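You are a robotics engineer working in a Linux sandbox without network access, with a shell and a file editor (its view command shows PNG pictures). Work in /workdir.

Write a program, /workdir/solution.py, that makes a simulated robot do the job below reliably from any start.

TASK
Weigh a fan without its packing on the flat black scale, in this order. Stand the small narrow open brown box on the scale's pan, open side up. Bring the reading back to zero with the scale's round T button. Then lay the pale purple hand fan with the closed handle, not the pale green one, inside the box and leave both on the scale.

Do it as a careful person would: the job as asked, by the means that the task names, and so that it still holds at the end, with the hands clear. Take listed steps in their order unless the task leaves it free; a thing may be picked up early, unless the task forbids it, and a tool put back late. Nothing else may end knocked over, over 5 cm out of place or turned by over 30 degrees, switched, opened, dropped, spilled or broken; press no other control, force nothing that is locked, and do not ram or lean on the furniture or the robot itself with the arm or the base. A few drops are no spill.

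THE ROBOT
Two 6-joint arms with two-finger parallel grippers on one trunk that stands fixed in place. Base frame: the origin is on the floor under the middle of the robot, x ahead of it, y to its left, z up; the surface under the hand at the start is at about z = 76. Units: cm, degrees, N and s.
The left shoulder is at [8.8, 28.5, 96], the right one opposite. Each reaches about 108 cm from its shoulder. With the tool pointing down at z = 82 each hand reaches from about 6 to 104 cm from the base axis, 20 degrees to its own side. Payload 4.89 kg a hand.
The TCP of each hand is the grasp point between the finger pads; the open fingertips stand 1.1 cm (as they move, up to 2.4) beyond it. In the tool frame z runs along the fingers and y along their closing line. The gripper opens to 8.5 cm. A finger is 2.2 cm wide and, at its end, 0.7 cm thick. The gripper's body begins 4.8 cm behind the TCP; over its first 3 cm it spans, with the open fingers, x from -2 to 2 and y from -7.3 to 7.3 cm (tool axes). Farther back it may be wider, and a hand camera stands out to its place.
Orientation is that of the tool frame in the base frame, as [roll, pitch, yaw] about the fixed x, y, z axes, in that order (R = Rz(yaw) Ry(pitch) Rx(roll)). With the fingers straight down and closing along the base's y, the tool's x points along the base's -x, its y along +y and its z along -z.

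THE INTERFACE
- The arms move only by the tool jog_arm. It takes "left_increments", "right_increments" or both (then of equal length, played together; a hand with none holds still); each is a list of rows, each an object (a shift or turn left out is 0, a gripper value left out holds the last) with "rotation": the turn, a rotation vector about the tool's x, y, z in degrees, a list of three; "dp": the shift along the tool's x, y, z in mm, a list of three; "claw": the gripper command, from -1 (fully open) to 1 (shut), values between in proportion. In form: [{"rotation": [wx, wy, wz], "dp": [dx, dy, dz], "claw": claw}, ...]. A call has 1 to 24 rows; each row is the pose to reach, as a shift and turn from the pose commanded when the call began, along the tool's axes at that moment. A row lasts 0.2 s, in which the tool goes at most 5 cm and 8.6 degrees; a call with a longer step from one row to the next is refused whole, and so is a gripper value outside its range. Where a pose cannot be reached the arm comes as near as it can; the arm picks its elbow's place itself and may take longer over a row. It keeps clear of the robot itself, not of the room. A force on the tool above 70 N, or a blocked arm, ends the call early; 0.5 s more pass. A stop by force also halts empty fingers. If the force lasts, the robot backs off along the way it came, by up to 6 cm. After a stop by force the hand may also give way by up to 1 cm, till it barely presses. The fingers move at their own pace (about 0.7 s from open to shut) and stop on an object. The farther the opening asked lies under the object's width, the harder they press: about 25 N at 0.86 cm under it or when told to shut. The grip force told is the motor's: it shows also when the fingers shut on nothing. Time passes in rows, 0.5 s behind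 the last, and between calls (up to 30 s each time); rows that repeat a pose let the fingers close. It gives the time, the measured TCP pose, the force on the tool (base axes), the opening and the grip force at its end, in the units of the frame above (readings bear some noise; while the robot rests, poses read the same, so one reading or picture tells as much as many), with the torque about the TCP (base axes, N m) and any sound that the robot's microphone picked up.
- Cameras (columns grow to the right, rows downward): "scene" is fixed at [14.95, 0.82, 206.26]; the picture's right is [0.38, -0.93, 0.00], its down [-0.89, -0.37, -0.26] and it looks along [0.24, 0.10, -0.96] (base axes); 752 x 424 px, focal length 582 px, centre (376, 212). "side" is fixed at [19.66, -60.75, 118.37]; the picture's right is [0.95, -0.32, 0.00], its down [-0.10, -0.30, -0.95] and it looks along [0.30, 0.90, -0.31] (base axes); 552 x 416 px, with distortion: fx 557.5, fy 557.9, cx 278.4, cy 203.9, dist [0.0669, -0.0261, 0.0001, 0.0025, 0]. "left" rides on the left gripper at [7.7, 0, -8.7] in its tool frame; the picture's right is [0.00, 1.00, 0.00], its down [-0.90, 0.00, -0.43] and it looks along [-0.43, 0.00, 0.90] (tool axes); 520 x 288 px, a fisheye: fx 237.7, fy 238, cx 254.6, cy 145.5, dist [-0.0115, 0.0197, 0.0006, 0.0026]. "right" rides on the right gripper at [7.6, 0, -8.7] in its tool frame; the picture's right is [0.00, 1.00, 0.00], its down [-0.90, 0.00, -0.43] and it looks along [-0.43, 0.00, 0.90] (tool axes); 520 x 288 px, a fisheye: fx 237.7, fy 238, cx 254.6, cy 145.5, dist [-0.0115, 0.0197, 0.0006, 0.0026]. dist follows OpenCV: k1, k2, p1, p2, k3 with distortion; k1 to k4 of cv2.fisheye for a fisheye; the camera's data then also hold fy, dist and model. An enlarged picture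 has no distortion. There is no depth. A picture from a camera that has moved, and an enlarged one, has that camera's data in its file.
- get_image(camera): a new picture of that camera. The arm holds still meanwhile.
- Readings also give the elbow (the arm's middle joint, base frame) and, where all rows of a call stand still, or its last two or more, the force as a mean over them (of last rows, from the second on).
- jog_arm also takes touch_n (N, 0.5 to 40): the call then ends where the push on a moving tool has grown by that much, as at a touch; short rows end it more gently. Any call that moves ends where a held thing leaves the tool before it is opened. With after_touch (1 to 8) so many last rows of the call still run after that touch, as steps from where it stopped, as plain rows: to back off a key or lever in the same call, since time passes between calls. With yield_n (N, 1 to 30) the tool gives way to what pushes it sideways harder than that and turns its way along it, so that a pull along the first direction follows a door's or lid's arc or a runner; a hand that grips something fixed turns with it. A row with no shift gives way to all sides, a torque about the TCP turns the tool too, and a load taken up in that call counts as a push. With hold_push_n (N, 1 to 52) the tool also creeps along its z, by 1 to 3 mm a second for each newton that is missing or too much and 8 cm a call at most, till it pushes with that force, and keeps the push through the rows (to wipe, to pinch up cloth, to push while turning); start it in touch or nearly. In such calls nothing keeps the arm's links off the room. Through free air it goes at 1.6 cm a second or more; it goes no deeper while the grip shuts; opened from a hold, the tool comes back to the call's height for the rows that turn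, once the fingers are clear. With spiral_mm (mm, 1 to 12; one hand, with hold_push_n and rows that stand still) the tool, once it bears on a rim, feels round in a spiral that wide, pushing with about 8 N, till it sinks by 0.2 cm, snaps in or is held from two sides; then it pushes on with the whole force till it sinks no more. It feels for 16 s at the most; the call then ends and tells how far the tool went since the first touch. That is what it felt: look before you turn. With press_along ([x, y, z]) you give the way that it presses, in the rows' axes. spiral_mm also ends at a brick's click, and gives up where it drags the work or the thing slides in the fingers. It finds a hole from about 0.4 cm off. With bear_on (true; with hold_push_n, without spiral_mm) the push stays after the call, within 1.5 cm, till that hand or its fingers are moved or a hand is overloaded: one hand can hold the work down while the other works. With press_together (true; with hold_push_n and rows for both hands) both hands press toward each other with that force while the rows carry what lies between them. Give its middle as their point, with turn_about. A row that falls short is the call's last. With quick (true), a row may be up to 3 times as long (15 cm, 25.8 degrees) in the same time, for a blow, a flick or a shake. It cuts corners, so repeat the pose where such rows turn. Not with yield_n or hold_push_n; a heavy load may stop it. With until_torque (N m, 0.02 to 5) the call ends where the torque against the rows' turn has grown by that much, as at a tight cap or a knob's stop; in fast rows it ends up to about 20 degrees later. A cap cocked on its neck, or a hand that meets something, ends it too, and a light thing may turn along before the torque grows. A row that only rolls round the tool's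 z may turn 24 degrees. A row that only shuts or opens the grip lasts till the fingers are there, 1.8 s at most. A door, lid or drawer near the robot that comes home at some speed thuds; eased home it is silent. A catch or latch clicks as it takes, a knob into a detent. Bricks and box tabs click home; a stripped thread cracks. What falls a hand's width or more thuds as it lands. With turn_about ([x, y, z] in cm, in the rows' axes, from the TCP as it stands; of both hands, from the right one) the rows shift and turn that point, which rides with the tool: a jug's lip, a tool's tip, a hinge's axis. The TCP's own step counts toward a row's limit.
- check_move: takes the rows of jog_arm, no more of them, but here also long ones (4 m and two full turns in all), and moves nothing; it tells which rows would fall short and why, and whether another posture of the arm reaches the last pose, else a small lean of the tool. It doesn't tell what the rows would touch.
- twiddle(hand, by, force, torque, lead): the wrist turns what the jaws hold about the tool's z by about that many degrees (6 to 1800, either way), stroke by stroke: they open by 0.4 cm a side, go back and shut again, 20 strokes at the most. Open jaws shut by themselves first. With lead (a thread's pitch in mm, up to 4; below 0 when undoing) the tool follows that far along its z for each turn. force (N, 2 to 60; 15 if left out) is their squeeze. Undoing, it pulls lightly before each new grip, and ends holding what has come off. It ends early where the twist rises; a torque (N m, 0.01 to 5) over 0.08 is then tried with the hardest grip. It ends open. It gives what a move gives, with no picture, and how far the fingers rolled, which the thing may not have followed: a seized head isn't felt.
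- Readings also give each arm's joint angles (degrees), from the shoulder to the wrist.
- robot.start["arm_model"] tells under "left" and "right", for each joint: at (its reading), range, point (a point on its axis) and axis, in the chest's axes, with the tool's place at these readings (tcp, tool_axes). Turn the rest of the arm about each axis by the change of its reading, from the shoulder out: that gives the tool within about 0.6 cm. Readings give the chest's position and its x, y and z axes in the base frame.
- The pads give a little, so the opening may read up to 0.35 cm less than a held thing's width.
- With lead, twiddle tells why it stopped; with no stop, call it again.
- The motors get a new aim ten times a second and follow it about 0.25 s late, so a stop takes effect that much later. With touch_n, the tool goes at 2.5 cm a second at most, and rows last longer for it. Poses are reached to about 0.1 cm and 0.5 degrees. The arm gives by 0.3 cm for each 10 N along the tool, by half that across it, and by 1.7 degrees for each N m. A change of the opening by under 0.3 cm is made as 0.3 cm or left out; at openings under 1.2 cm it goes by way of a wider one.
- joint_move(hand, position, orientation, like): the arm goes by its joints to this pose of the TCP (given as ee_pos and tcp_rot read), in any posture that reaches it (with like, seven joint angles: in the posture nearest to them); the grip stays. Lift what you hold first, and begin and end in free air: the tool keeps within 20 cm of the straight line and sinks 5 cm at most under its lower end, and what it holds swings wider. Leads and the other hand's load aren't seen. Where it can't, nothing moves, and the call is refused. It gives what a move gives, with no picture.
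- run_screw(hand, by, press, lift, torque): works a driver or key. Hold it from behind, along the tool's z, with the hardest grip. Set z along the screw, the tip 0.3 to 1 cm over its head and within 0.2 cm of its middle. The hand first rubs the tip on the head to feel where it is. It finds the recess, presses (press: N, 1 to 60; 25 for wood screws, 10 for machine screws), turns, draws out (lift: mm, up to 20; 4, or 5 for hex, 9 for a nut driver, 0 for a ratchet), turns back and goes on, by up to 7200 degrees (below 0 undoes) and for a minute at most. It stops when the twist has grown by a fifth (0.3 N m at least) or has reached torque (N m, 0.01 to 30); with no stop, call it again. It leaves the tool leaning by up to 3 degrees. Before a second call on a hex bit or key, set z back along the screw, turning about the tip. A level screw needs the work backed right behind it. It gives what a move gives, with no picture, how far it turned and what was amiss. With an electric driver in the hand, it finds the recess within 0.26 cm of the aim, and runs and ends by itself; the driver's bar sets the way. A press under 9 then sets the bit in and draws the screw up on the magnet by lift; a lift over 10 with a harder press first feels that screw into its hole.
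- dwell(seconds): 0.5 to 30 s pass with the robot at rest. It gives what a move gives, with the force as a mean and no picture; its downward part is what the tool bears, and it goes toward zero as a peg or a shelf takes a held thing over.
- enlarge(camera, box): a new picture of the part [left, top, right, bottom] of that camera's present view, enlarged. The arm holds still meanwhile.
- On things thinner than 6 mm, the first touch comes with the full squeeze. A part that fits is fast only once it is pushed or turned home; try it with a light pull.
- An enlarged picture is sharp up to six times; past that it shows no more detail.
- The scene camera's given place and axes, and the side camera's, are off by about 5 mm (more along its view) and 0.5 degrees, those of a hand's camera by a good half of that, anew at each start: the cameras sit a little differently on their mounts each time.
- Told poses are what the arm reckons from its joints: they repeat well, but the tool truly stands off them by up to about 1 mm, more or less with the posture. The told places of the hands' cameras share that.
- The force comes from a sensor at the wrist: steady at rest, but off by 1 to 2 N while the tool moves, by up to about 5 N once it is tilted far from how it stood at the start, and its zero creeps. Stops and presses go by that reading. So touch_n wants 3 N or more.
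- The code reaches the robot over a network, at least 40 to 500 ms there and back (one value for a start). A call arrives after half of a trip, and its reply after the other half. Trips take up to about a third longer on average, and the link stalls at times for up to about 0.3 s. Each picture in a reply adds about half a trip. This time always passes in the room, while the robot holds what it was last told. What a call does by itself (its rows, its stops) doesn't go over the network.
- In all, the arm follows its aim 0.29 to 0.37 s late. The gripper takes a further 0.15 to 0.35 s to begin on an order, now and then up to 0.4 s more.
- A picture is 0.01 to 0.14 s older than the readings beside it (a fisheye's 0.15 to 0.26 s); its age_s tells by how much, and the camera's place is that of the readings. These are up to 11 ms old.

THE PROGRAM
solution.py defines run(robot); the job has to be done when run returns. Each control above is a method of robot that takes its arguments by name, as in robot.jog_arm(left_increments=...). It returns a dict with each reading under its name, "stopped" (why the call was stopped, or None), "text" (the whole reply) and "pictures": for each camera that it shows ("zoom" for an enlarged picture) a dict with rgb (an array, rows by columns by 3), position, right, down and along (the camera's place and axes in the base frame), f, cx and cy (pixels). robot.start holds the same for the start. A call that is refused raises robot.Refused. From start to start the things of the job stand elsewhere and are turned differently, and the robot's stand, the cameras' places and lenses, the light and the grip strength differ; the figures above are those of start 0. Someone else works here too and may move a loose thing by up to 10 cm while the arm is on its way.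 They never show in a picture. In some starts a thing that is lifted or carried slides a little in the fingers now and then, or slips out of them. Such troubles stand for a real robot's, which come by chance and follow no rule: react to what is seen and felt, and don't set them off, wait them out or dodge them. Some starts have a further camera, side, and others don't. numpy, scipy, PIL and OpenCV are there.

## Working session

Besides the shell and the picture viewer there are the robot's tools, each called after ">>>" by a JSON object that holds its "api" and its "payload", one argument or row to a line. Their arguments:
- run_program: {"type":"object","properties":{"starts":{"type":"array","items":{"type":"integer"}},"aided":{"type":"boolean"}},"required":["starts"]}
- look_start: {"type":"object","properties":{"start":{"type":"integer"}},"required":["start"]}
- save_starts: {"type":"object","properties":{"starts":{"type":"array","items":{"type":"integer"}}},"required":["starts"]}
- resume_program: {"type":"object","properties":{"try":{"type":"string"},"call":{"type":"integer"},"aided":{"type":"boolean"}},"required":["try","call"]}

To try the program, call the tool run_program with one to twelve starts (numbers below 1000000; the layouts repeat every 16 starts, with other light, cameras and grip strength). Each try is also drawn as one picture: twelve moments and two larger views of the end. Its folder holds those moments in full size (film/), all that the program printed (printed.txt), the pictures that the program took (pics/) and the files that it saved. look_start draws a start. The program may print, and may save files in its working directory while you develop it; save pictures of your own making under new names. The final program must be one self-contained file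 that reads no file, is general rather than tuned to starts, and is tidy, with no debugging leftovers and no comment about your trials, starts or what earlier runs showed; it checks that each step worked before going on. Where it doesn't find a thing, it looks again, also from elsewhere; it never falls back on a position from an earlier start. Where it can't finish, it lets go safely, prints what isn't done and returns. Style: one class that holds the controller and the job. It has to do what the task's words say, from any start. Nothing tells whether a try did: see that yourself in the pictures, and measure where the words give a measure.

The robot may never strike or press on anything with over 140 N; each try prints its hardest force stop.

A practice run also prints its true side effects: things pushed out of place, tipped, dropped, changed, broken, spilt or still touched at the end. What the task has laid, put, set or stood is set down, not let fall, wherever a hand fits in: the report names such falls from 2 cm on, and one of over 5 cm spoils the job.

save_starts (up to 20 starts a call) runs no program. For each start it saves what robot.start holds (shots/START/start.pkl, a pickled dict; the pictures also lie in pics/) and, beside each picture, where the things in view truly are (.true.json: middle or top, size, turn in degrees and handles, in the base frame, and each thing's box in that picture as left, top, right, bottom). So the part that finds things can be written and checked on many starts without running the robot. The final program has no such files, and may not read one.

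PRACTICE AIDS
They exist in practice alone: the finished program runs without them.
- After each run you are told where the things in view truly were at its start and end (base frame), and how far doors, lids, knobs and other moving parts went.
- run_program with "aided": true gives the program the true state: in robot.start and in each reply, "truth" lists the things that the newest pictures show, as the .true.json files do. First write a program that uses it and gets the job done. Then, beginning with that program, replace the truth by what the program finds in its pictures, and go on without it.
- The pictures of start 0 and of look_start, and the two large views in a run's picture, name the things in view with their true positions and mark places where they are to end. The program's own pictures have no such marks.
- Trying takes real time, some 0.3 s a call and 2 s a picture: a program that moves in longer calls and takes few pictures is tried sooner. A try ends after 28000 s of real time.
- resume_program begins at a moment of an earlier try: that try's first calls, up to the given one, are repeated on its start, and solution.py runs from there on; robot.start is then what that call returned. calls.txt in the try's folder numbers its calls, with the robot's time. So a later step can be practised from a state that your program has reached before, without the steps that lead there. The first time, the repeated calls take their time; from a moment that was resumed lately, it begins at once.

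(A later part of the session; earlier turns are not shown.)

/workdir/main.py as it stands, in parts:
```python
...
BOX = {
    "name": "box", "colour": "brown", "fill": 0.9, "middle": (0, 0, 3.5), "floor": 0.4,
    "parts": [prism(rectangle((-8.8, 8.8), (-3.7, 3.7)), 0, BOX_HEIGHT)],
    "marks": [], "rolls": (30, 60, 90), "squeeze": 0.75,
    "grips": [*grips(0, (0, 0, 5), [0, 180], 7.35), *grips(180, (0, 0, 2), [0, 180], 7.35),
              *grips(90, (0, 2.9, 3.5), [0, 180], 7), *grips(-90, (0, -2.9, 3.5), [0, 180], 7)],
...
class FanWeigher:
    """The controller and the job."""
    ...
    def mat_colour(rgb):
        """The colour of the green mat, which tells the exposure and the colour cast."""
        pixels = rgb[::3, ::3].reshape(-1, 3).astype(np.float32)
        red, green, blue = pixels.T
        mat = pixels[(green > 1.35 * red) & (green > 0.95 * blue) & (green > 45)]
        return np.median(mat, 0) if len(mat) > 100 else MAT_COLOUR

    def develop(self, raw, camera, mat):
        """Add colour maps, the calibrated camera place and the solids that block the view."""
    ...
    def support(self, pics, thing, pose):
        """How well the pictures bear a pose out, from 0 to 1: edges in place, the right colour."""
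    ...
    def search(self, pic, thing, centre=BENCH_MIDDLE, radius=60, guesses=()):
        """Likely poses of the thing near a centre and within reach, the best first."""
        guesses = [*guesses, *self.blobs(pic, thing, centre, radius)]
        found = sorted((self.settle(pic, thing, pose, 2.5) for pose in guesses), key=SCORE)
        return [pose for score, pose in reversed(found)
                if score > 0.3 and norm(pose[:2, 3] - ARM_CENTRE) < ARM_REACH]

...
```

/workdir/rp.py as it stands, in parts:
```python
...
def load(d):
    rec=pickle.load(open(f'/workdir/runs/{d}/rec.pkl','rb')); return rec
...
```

>>> {"api": "run_program", "payload": {
  "starts": [212,213,214,215]
}}

```text
start 212: the program ran to its end; ended at 154 s after 95 calls; force stops 0; side effects: none; picture: runs/027_start212/film.png
truly, at the start (base frame, cm): fan box middle [36.5, 32.0, 79.5], turned -152.0 degrees; bench scale pan top [70.8, -5.0, 77.8], turned -90.0 degrees; bench scale tare button middle [60.4, -10.5, 77.9], slid to -0.0 (shut 0.0, open 0.2); finished fan middle [71.0, 12.6, 79.2], turned -176.0 degrees; fan box top [36.5, 32.0, 76.1], turned -152.0 degrees; green fan power button middle [65.0, 29.0, 79.4], slid to -0.0 (shut 0.0, open 0.1); handle cover middle [66.1, 29.0, 79.0], turned -180.0 degrees; finished fan middle [69.0, 29.0, 79.2], turned 180.0 degrees; vane wheel middle [81.0, 48.0, 98.5], turned to 0.0 degrees (shut 0.0, open 360.0); handle cover middle [68.1, 12.4, 79.0], turned -176.0 degrees; bench scale middle [69.0, -5.0, 76.9], turned -90.0 degrees; zero key middle [58.8, 64.5, 78.5], slid to -0.0 (shut 0.0, open 0.2); lot card middle [63.0, -25.0, 76.1], turned -90.0 degrees; air tester switch middle [70.6, 65.0,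 81.1], turned to 0.0 degrees (shut 0.0, open 90.0); rubber stamp middle [76.0, -22.0, 79.9], turned -90.0 degrees; tally counter middle [60.0, 67.0, 77.1], turned -90.0 degrees
truly, at the end (base frame, cm): fan box middle [70.9, -5.4, 81.3], turned -179.0 degrees; bench scale pan top [70.8, -5.0, 77.8], turned -90.0 degrees; bench scale tare button middle [60.4, -10.5, 77.9], slid to -0.0 (shut 0.0, open 0.2); finished fan middle [70.9, -6.2, 81.4], turned -89.0 degrees; fan box top [70.9, -5.4, 77.9], turned -179.0 degrees; handle cover middle [71.0, -9.0, 81.1], turned -89.0 degrees; fan impeller middle [70.9, -1.1, 80.5], turned to -7.5 degrees (shut 0.0, open 360.0); bench scale middle [69.0, -5.0, 76.9], turned -90.0 degrees; rubber stamp middle [76.0, -22.0, 79.9], turned -90.0 degrees; lot card middle [63.0, -25.0, 76.1], turned -90.0 degrees; green fan power button middle [65.0, 29.0, 79.4], slid to -0.0 (shut 0.0, open 0.1); handle cover middle [66.1, 29.0, 79.0], turned -180.0 degrees; finished fan middle [69.0, 29.0, 79.2], turned 180.0 degrees; box lid middle [96.0, 17.0, 77.0], turned -90.0 degrees
truly, parts that move: bench scale tare button slides from 0 (shut) to 2 (open) mm: -0 at the start, -0 to 1.5 on the way, -0 at the end; green fan power button slides from 0 (shut) to 1 (open) mm: -0 at the start, -0 to -0 on the way, -0 at the end; vane wheel turns from 0 (shut) to 360 (open) degrees: 0 at the start, 0 to 0 on the way, 0 at the end; zero key slides from 0 (shut) to 2 (open) mm: -0 at the start, -0 to -0 on the way, -0 at the end; air tester switch turns from 0 (shut) to 90 (open) degrees: 0 at the start, 0 to 0 on the way, 0 at the end; fan impeller turns from 0 (shut) to 360 (open) degrees: -0 at the start, -7.5 to -0 on the way, -7.5 at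 the end; purple fan power button slides from 0 (shut) to 1 (open) mm: -0 at the start, -0 to -0 on the way, -0 at the end; fan impeller turns from 0 (shut) to 360 (open) degrees: -0 at the start, -0 to -0 on the way, -0 at the end
Done.

start 213: the program ran to its end; ended at 142 s after 93 calls; force stops 0; side effects: none; picture: runs/027_start213/film.png
truly, at the start (base frame, cm): fan box middle [39.4, -0.1, 79.5], turned 134.0 degrees; bench scale pan top [65.8, -5.0, 77.8], turned -90.0 degrees; bench scale tare button middle [55.4, -10.5, 77.9], slid to -0.0 (shut 0.0, open 0.2); finished fan middle [66.0, 12.6, 79.2], turned -176.0 degrees; fan box top [39.4, -0.1, 76.1], turned 134.0 degrees; rubber stamp middle [71.0, -22.0, 79.9], turned -90.0 degrees; handle cover middle [63.1, 12.4, 79.0], turned -176.0 degrees; green fan power button middle [60.1, 29.0, 79.4], slid to -0.0 (shut 0.0, open 0.1); lot card middle [58.0, -25.0, 76.1], turned -90.0 degrees; handle cover middle [61.1, 29.0, 79.0], turned 180.0 degrees; finished fan middle [64.0, 29.0, 79.2], turned 180.0 degrees; ink pad middle [69.0, -40.0, 76.8], turned -90.0 degrees; bench scale middle [64.0, -5.0, 76.9], turned -90.0 degrees; shipping carton middle [101.2, -23.5, 85.5], turned -90.0 degrees
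truly, at the end (base frame, cm): fan box middle [65.7, -5.6, 81.3], turned 0.0 degrees; bench scale pan top [65.8, -5.0, 77.8], turned -90.0 degrees; bench scale tare button middle [55.4, -10.5, 77.9], slid to -0.0 (shut 0.0, open 0.2); finished fan middle [65.8, -6.2, 81.4], turned -86.0 degrees; fan box top [65.7, -5.6, 77.9], turned 0.0 degrees; purple fan power button middle [66.0, -10.1, 81.6], slid to -0.0 (shut 0.0, open 0.1); handle cover middle [66.0, -9.1, 81.1], turned -86.0 degrees; bench scale middle [64.0, -5.0, 76.9], turned -90.0 degrees; rubber stamp middle [71.0, -22.0, 79.9], turned -90.0 degrees; lot card middle [58.0, -25.0, 76.1], turned -90.0 degrees; handle cover middle [61.1, 29.0, 79.0], turned 180.0 degrees; finished fan middle [64.0, 29.0, 79.2], turned 180.0 degrees; ink pad middle [69.0, -40.0, 76.8], turned -90.0 degrees; box lid middle [91.0, 17.0, 77.0], turned -90.0 degrees
truly, parts that move: bench scale tare button slides from 0 (shut) to 2 (open) mm: -0 at the start, -0 to 1.5 on the way, -0 at the end; green fan power button slides from 0 (shut) to 1 (open) mm: -0 at the start, -0 to -0 on the way, -0 at the end; fan impeller turns from 0 (shut) to 360 (open) degrees: -0 at the start, -8.4 to -0 on the way, -8.4 at the end; purple fan power button slides from 0 (shut) to 1 (open) mm: -0 at the start, -0 to -0 on the way, -0 at the end; fan impeller turns from 0 (shut) to 360 (open) degrees: -0 at the start, -0 to -0 on the way, -0 at the end; fan impeller turns from 0 (shut) to 360 (open) degrees: 0 at the start, 0 to 0 on the way, 0 at the end; fan impeller turns from 0 (shut) to 360 (open) degrees: -0 at the start, -0 to -0 on the way, -0 at the end; fan impeller turns from 0 (shut) to 360 (open) degrees: 0 at the start, 0 to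 0 on the way, 0 at the end
Done.

start 214: the program ran to its end; ended at 180 s after 95 calls; force stops 0; side effects: none; picture: runs/027_start214/film.png
truly, at the start (base frame, cm): fan box middle [44.7, 17.2, 79.5], turned 65.0 degrees; bench scale pan top [70.8, -5.0, 77.8], turned -90.0 degrees; bench scale tare button middle [60.4, -10.5, 77.9], slid to -0.0 (shut 0.0, open 0.2); finished fan middle [71.0, 12.6, 79.2], turned -176.0 degrees; fan box top [44.7, 17.2, 76.1], turned 65.0 degrees; vane wheel middle [81.0, 48.0, 98.5], turned to 0.0 degrees (shut 0.0, open 360.0); green fan power button middle [65.1, 29.0, 79.4], slid to -0.0 (shut 0.0, open 0.1); handle cover middle [66.1, 29.0, 79.0], turned 180.0 degrees; air tester switch middle [70.6, 65.0, 81.1], turned to 0.0 degrees (shut 0.0, open 90.0); finished fan middle [69.0, 29.0, 79.2], turned 180.0 degrees; zero key middle [58.8, 64.5, 78.5], slid to -0.0 (shut 0.0, open 0.2); tally counter middle [60.0, 67.0, 77.1], turned -90.0 degrees; count key middle [58.8, 68.6, 78.5], slid to -0.0 (shut 0.0, open 0.2); lot card middle [63.0, -25.0, 76.1], turned -90.0 degrees; bench scale middle [69.0, -5.0, 76.9], turned -90.0 degrees; rubber stamp middle [76.0, -22.0, 79.9], turned -90.0 degrees
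truly, at the end (base frame, cm): fan box middle [70.7, -5.2, 81.3], turned 1.0 degrees; bench scale pan top [70.8, -5.0, 77.8], turned -90.0 degrees; bench scale tare button middle [60.4, -10.5, 77.9], slid to -0.0 (shut 0.0, open 0.2); finished fan middle [70.7, -5.9, 81.4], turned -89.0 degrees; fan box top [70.7, -5.2, 77.9], turned 1.0 degrees; handle cover middle [70.8, -8.8, 81.1], turned -89.0 degrees; fan impeller middle [70.6, -0.9, 80.5], turned to -7.6 degrees (shut 0.0, open 360.0); bench scale middle [69.0, -5.0, 76.9], turned -90.0 degrees; rubber stamp middle [76.0, -22.0, 79.9], turned -90.0 degrees; lot card middle [63.0, -25.0, 76.1], turned -90.0 degrees; green fan power button middle [65.1, 29.0, 79.4], slid to -0.0 (shut 0.0, open 0.1); handle cover middle [66.1, 29.0, 79.0], turned 180.0 degrees; finished fan middle [69.0, 29.0, 79.2], turned 180.0 degrees; box lid middle [96.0, 17.0, 77.0], turned -90.0 degrees
truly, parts that move: bench scale tare button slides from 0 (shut) to 2 (open) mm: -0 at the start, -0 to 1.5 on the way, -0 at the end; vane wheel turns from 0 (shut) to 360 (open) degrees: 0 at the start, 0 to 0 on the way, 0 at the end; green fan power button slides from 0 (shut) to 1 (open) mm: -0 at the start, -0 to -0 on the way, -0 at the end; air tester switch turns from 0 (shut) to 90 (open) degrees: 0 at the start, 0 to 0 on the way, 0 at the end; zero key slides from 0 (shut) to 2 (open) mm: -0 at the start, -0 to -0 on the way, -0 at the end; count key slides from 0 (shut) to 2 (open) mm: -0 at the start, -0 to -0 on the way, -0 at the end; purple fan power button slides from 0 (shut) to 1 (open) mm: -0 at the start, -0 to -0 on the way, -0 at the end; fan impeller turns from 0 (shut) to 360 (open) degrees: -0 at the start,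 -7.6 to -0 on the way, -7.6 at the end
Done.

start 215: the program ran to its end; ended at 137 s after 92 calls; force stops 0; side effects: none; picture: runs/027_start215/film.png
truly, at the start (base frame, cm): fan box middle [34.0, 26.5, 79.5], turned -125.0 degrees; bench scale pan top [65.8, 0.0, 77.8], turned -90.0 degrees; bench scale tare button middle [55.4, -5.5, 77.9], slid to -0.0 (shut 0.0, open 0.2); finished fan middle [66.0, 17.6, 79.2], turned -176.0 degrees; fan box top [34.0, 26.5, 76.1], turned -125.0 degrees; lot card middle [58.0, -20.0, 76.1], turned -90.0 degrees; vane wheel middle [76.0, 53.0, 98.5], turned to 0.0 degrees (shut 0.0, open 360.0); bench scale middle [64.0, 0.0, 76.9], turned -90.0 degrees; rubber stamp middle [71.0, -17.0, 79.9], turned -90.0 degrees; handle cover middle [61.1, 34.0, 79.0], turned 180.0 degrees; finished fan middle [64.0, 34.0, 79.2], turned 180.0 degrees; ink pad middle [69.0, -35.0, 76.8], turned -90.0 degrees; handle cover middle [63.1, 17.4, 79.0], turned -176.0 degrees; zero key middle [53.8, 69.5, 78.5], slid to -0.0 (shut 0.0, open 0.2); air tester switch middle [65.6, 70.0, 81.1], turned to 0.0 degrees (shut 0.0, open 90.0); count key middle [53.8, 73.6, 78.5], slid to -0.0 (shut 0.0, open 0.2)
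truly, at the end (base frame, cm): fan box middle [66.0, -0.1, 81.3], turned -180.0 degrees; bench scale pan top [65.8, 0.0, 77.8], turned -90.0 degrees; bench scale tare button middle [55.4, -5.5, 77.9], slid to -0.0 (shut 0.0, open 0.2); finished fan middle [66.0, -0.8, 81.4], turned -90.0 degrees; fan box top [66.0, -0.1, 77.9], turned -180.0 degrees; purple fan power button middle [66.0, -4.7, 81.6], slid to -0.0 (shut 0.0, open 0.1); handle cover middle [66.0, -3.7, 81.1], turned -90.0 degrees; bench scale middle [64.0, 0.0, 76.9], turned -90.0 degrees; rubber stamp middle [71.0, -17.0, 79.9], turned -90.0 degrees; lot card middle [58.0, -20.0, 76.1], turned -90.0 degrees; handle cover middle [61.1, 34.0, 79.0], turned 180.0 degrees; finished fan middle [64.0, 34.0, 79.2], turned 180.0 degrees; box lid middle [91.0, 22.0, 77.0], turned -90.0 degrees
truly, parts that move: bench scale tare button slides from 0 (shut) to 2 (open) mm: -0 at the start, -0 to 1.5 on the way, -0 at the end; vane wheel turns from 0 (shut) to 360 (open) degrees: 0 at the start, 0 to 0 on the way, 0 at the end; zero key slides from 0 (shut) to 2 (open) mm: -0 at the start, -0 to -0 on the way, -0 at the end; air tester switch turns from 0 (shut) to 90 (open) degrees: 0 at the start, 0 to 0 on the way, 0 at the end; count key slides from 0 (shut) to 2 (open) mm: -0 at the start, -0 to -0 on the way, -0 at the end; green fan power button slides from 0 (shut) to 1 (open) mm: -0 at the start, -0 to -0 on the way, -0 at the end; fan impeller turns from 0 (shut) to 360 (open) degrees: -0 at the start, -7.5 to -0 on the way, -7.5 at the end; purple fan power button slides from 0 (shut) to 1 (open) mm: -0 at the start, -0 to -0 on the way, -0 at the end
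Done.
```

```bash
cd /workdir && cat > t16.py <<'E'
import glob,json,cv2,numpy as np,os
def fit(im,w,h):
    s=min(w/im.shape[1],h/im.shape[0]); r=cv2.resize(im,None,fx=s,fy=s,interpolation=cv2.INTER_AREA)
    o=np.zeros((h,w,3),np.uint8); o[:r.shape[0],:r.shape[1]]=r[:h,:w]; return o
rows=[]
for d in sorted(glob.glob('runs/026_*')+glob.glob('runs/027_*')):
    z=sorted(glob.glob(d+'/pics/*_zoom.png')); P=[json.load(open(f[:-4]+'.json')) for f in z]
    k=int(np.argmin([p['position'][2] for p in P]))
    t=[fit(cv2.imread(z[i]),w,190) for i,w in((k-1,220),(k,200),(-1,220))]
    r=np.hstack(t); cv2.putText(r,d[-3:],(2,16),0,0.6,(0,255,255),2); rows.append(r)
cv2.imwrite('view/final.png',np.vstack([np.hstack(rows[i:i+2]) for i in range(0,len(rows),2)]))
E
python t16.py; cmp main.py solution.py && echo same; cmp solution.py runs/026_start200/solution.py && echo same as run
```

```text
same
same as run
```

View /workdir/view/final.png

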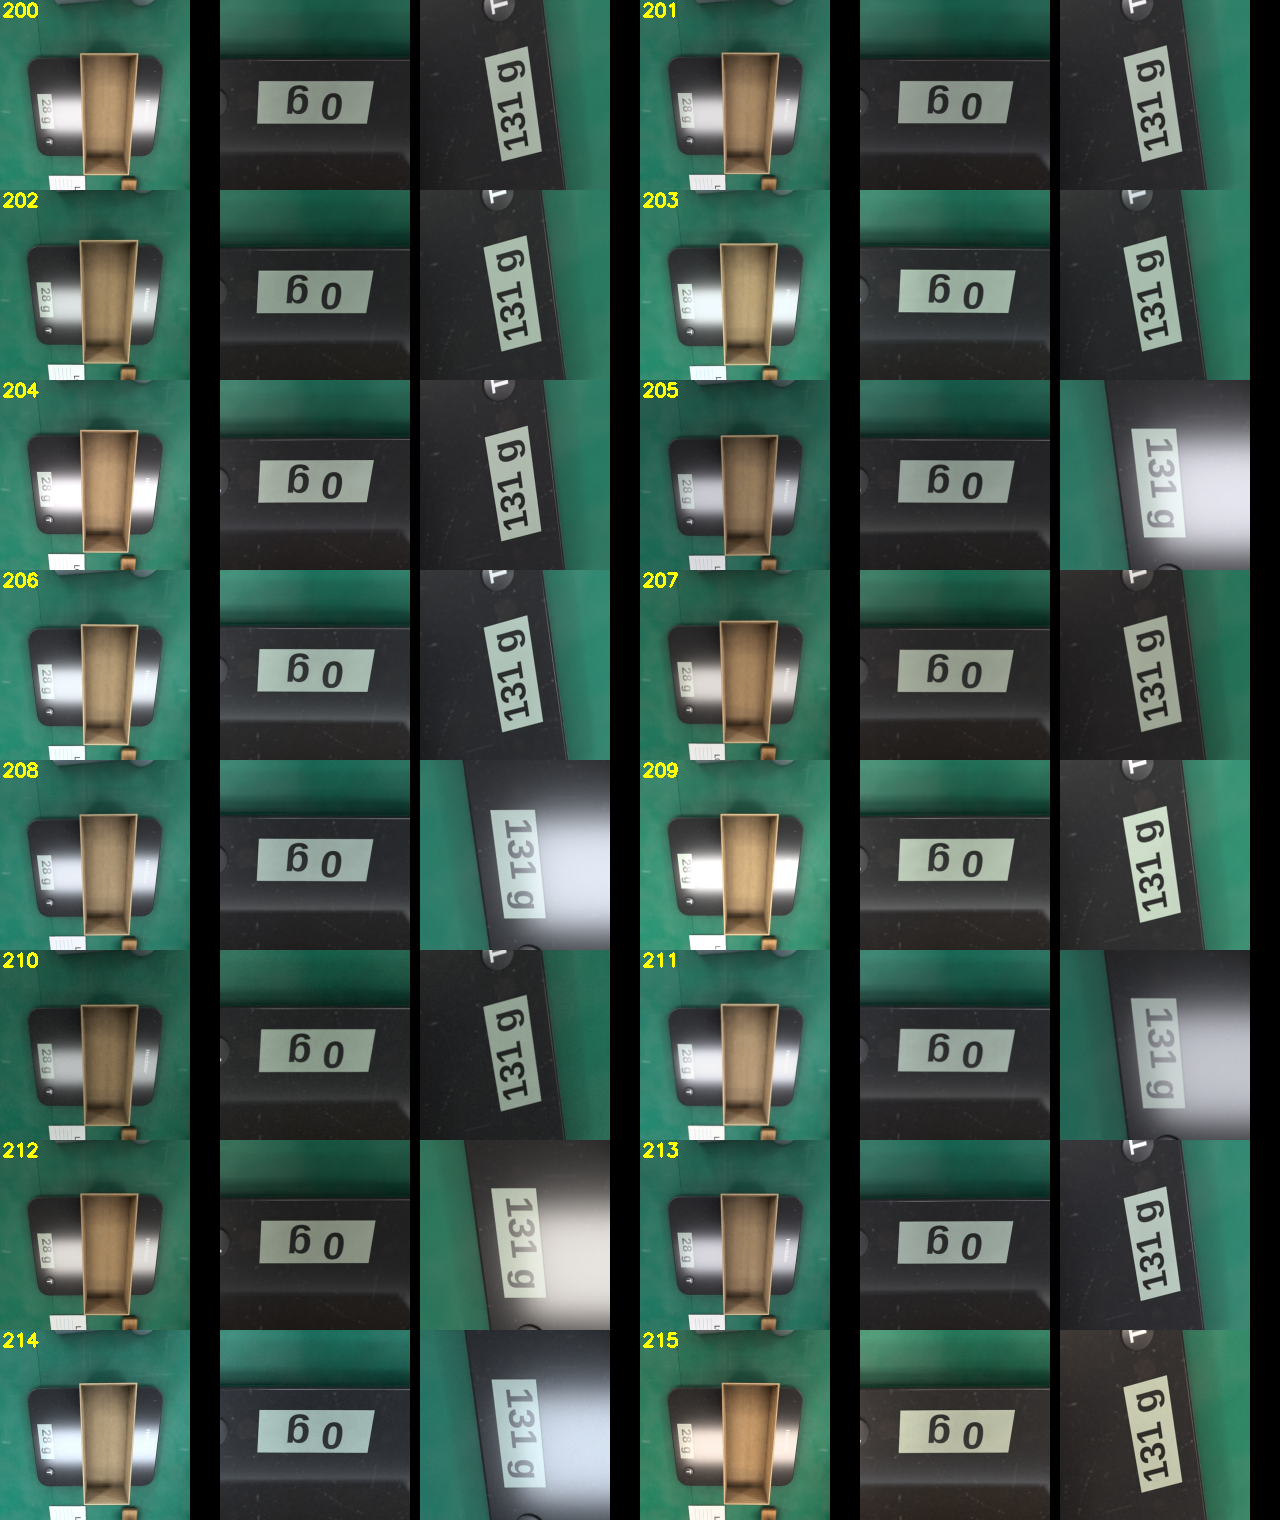

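```bash
cd /workdir && cat > t17.py <<'E'
import glob,json,cv2,numpy as np
from main import *
class R: start={}
w=FanWeigher(R); tiles=[]
for s in (200,203,204,208,211):
    d=f'runs/026_start{s}'; out=[]; ims=[]
    for f in sorted(glob.glob(d+'/pics/*_zoom.png'))[4:11]:
        raw={k:(np.array(v) if isinstance(v,list) else v) for k,v in json.load(open(f[:-4]+'.json')).items()}
        raw['rgb']=cv2.imread(f)[...,::-1].copy()
        pic=w.develop(raw,'x',w.mat_colour(raw['rgb']))
        h,wd=raw['rgb'].shape[:2]
        ray=raw['along']+raw['right']*(wd/2-raw['cx'])/raw['f']+raw['down']*(h/2-raw['cy'])/raw['f']
        c=raw['position']+ray*(79.5-raw['position'][2])/ray[2]
        for p in w.search(pic,BOX,c,6)[:1]:
            if w.support([pic],BOX,p)>0.8: out.append(np.round(p[:2,3],1)); ims.append(cv2.resize(raw['rgb'],(220,200)))
    print(s,out,round(norm(out[0]-out[1]),1))
    last=cv2.imread(sorted(glob.glob(d+'/pics/*_left.png'))[-1])[:200,145:365,::-1]
    t=np.vstack(ims[:2]+[last]).copy(); cv2.putText(t,str(s),(2,16),0,0.6,(255,255,0),2); tiles.append(t)
cv2.imwrite('view/troubles.png',np.hstack(tiles)[...,::-1])
E
python t17.py; cmp solution.py runs/027_start215/solution.py && echo unchanged
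```

```text
200 [array([38.3, 27.1]), array([38.5, 27. ])] 0.2
203 [array([41.5, -9.1]), array([41.8, -1.4])] 7.7
204 [array([36.7, 12.7]), array([45.6, 16.7])] 9.8
208 [array([40.3, 31.3]), array([36.9, 40.3])] 9.6
211 [array([35.3, -6.4]), array([ 31.4, -10.4])] 5.6
unchanged
```

View /workdir/view/troubles.png

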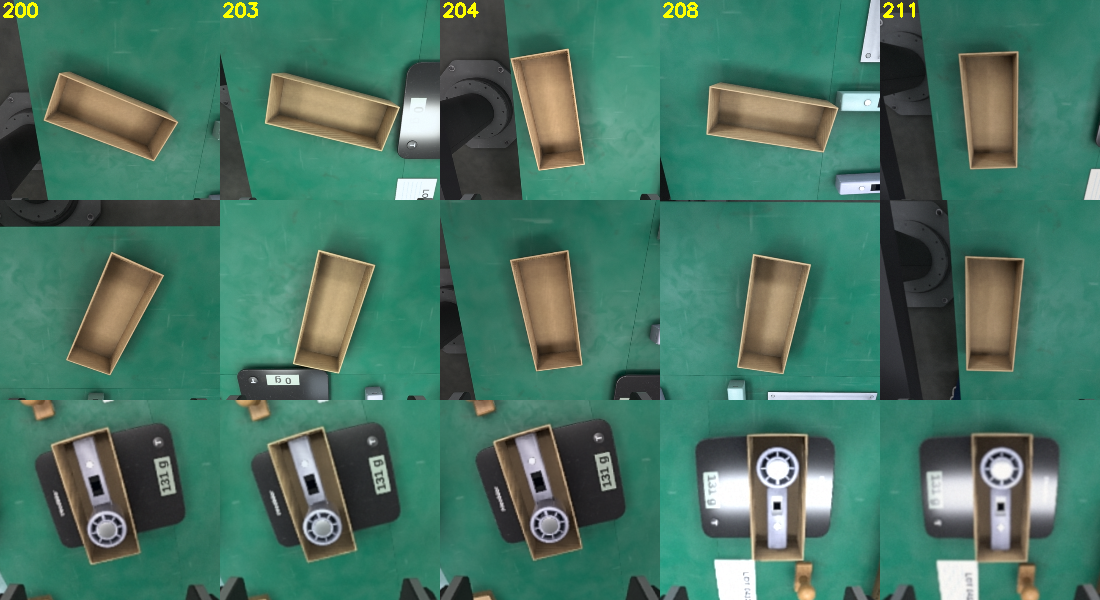

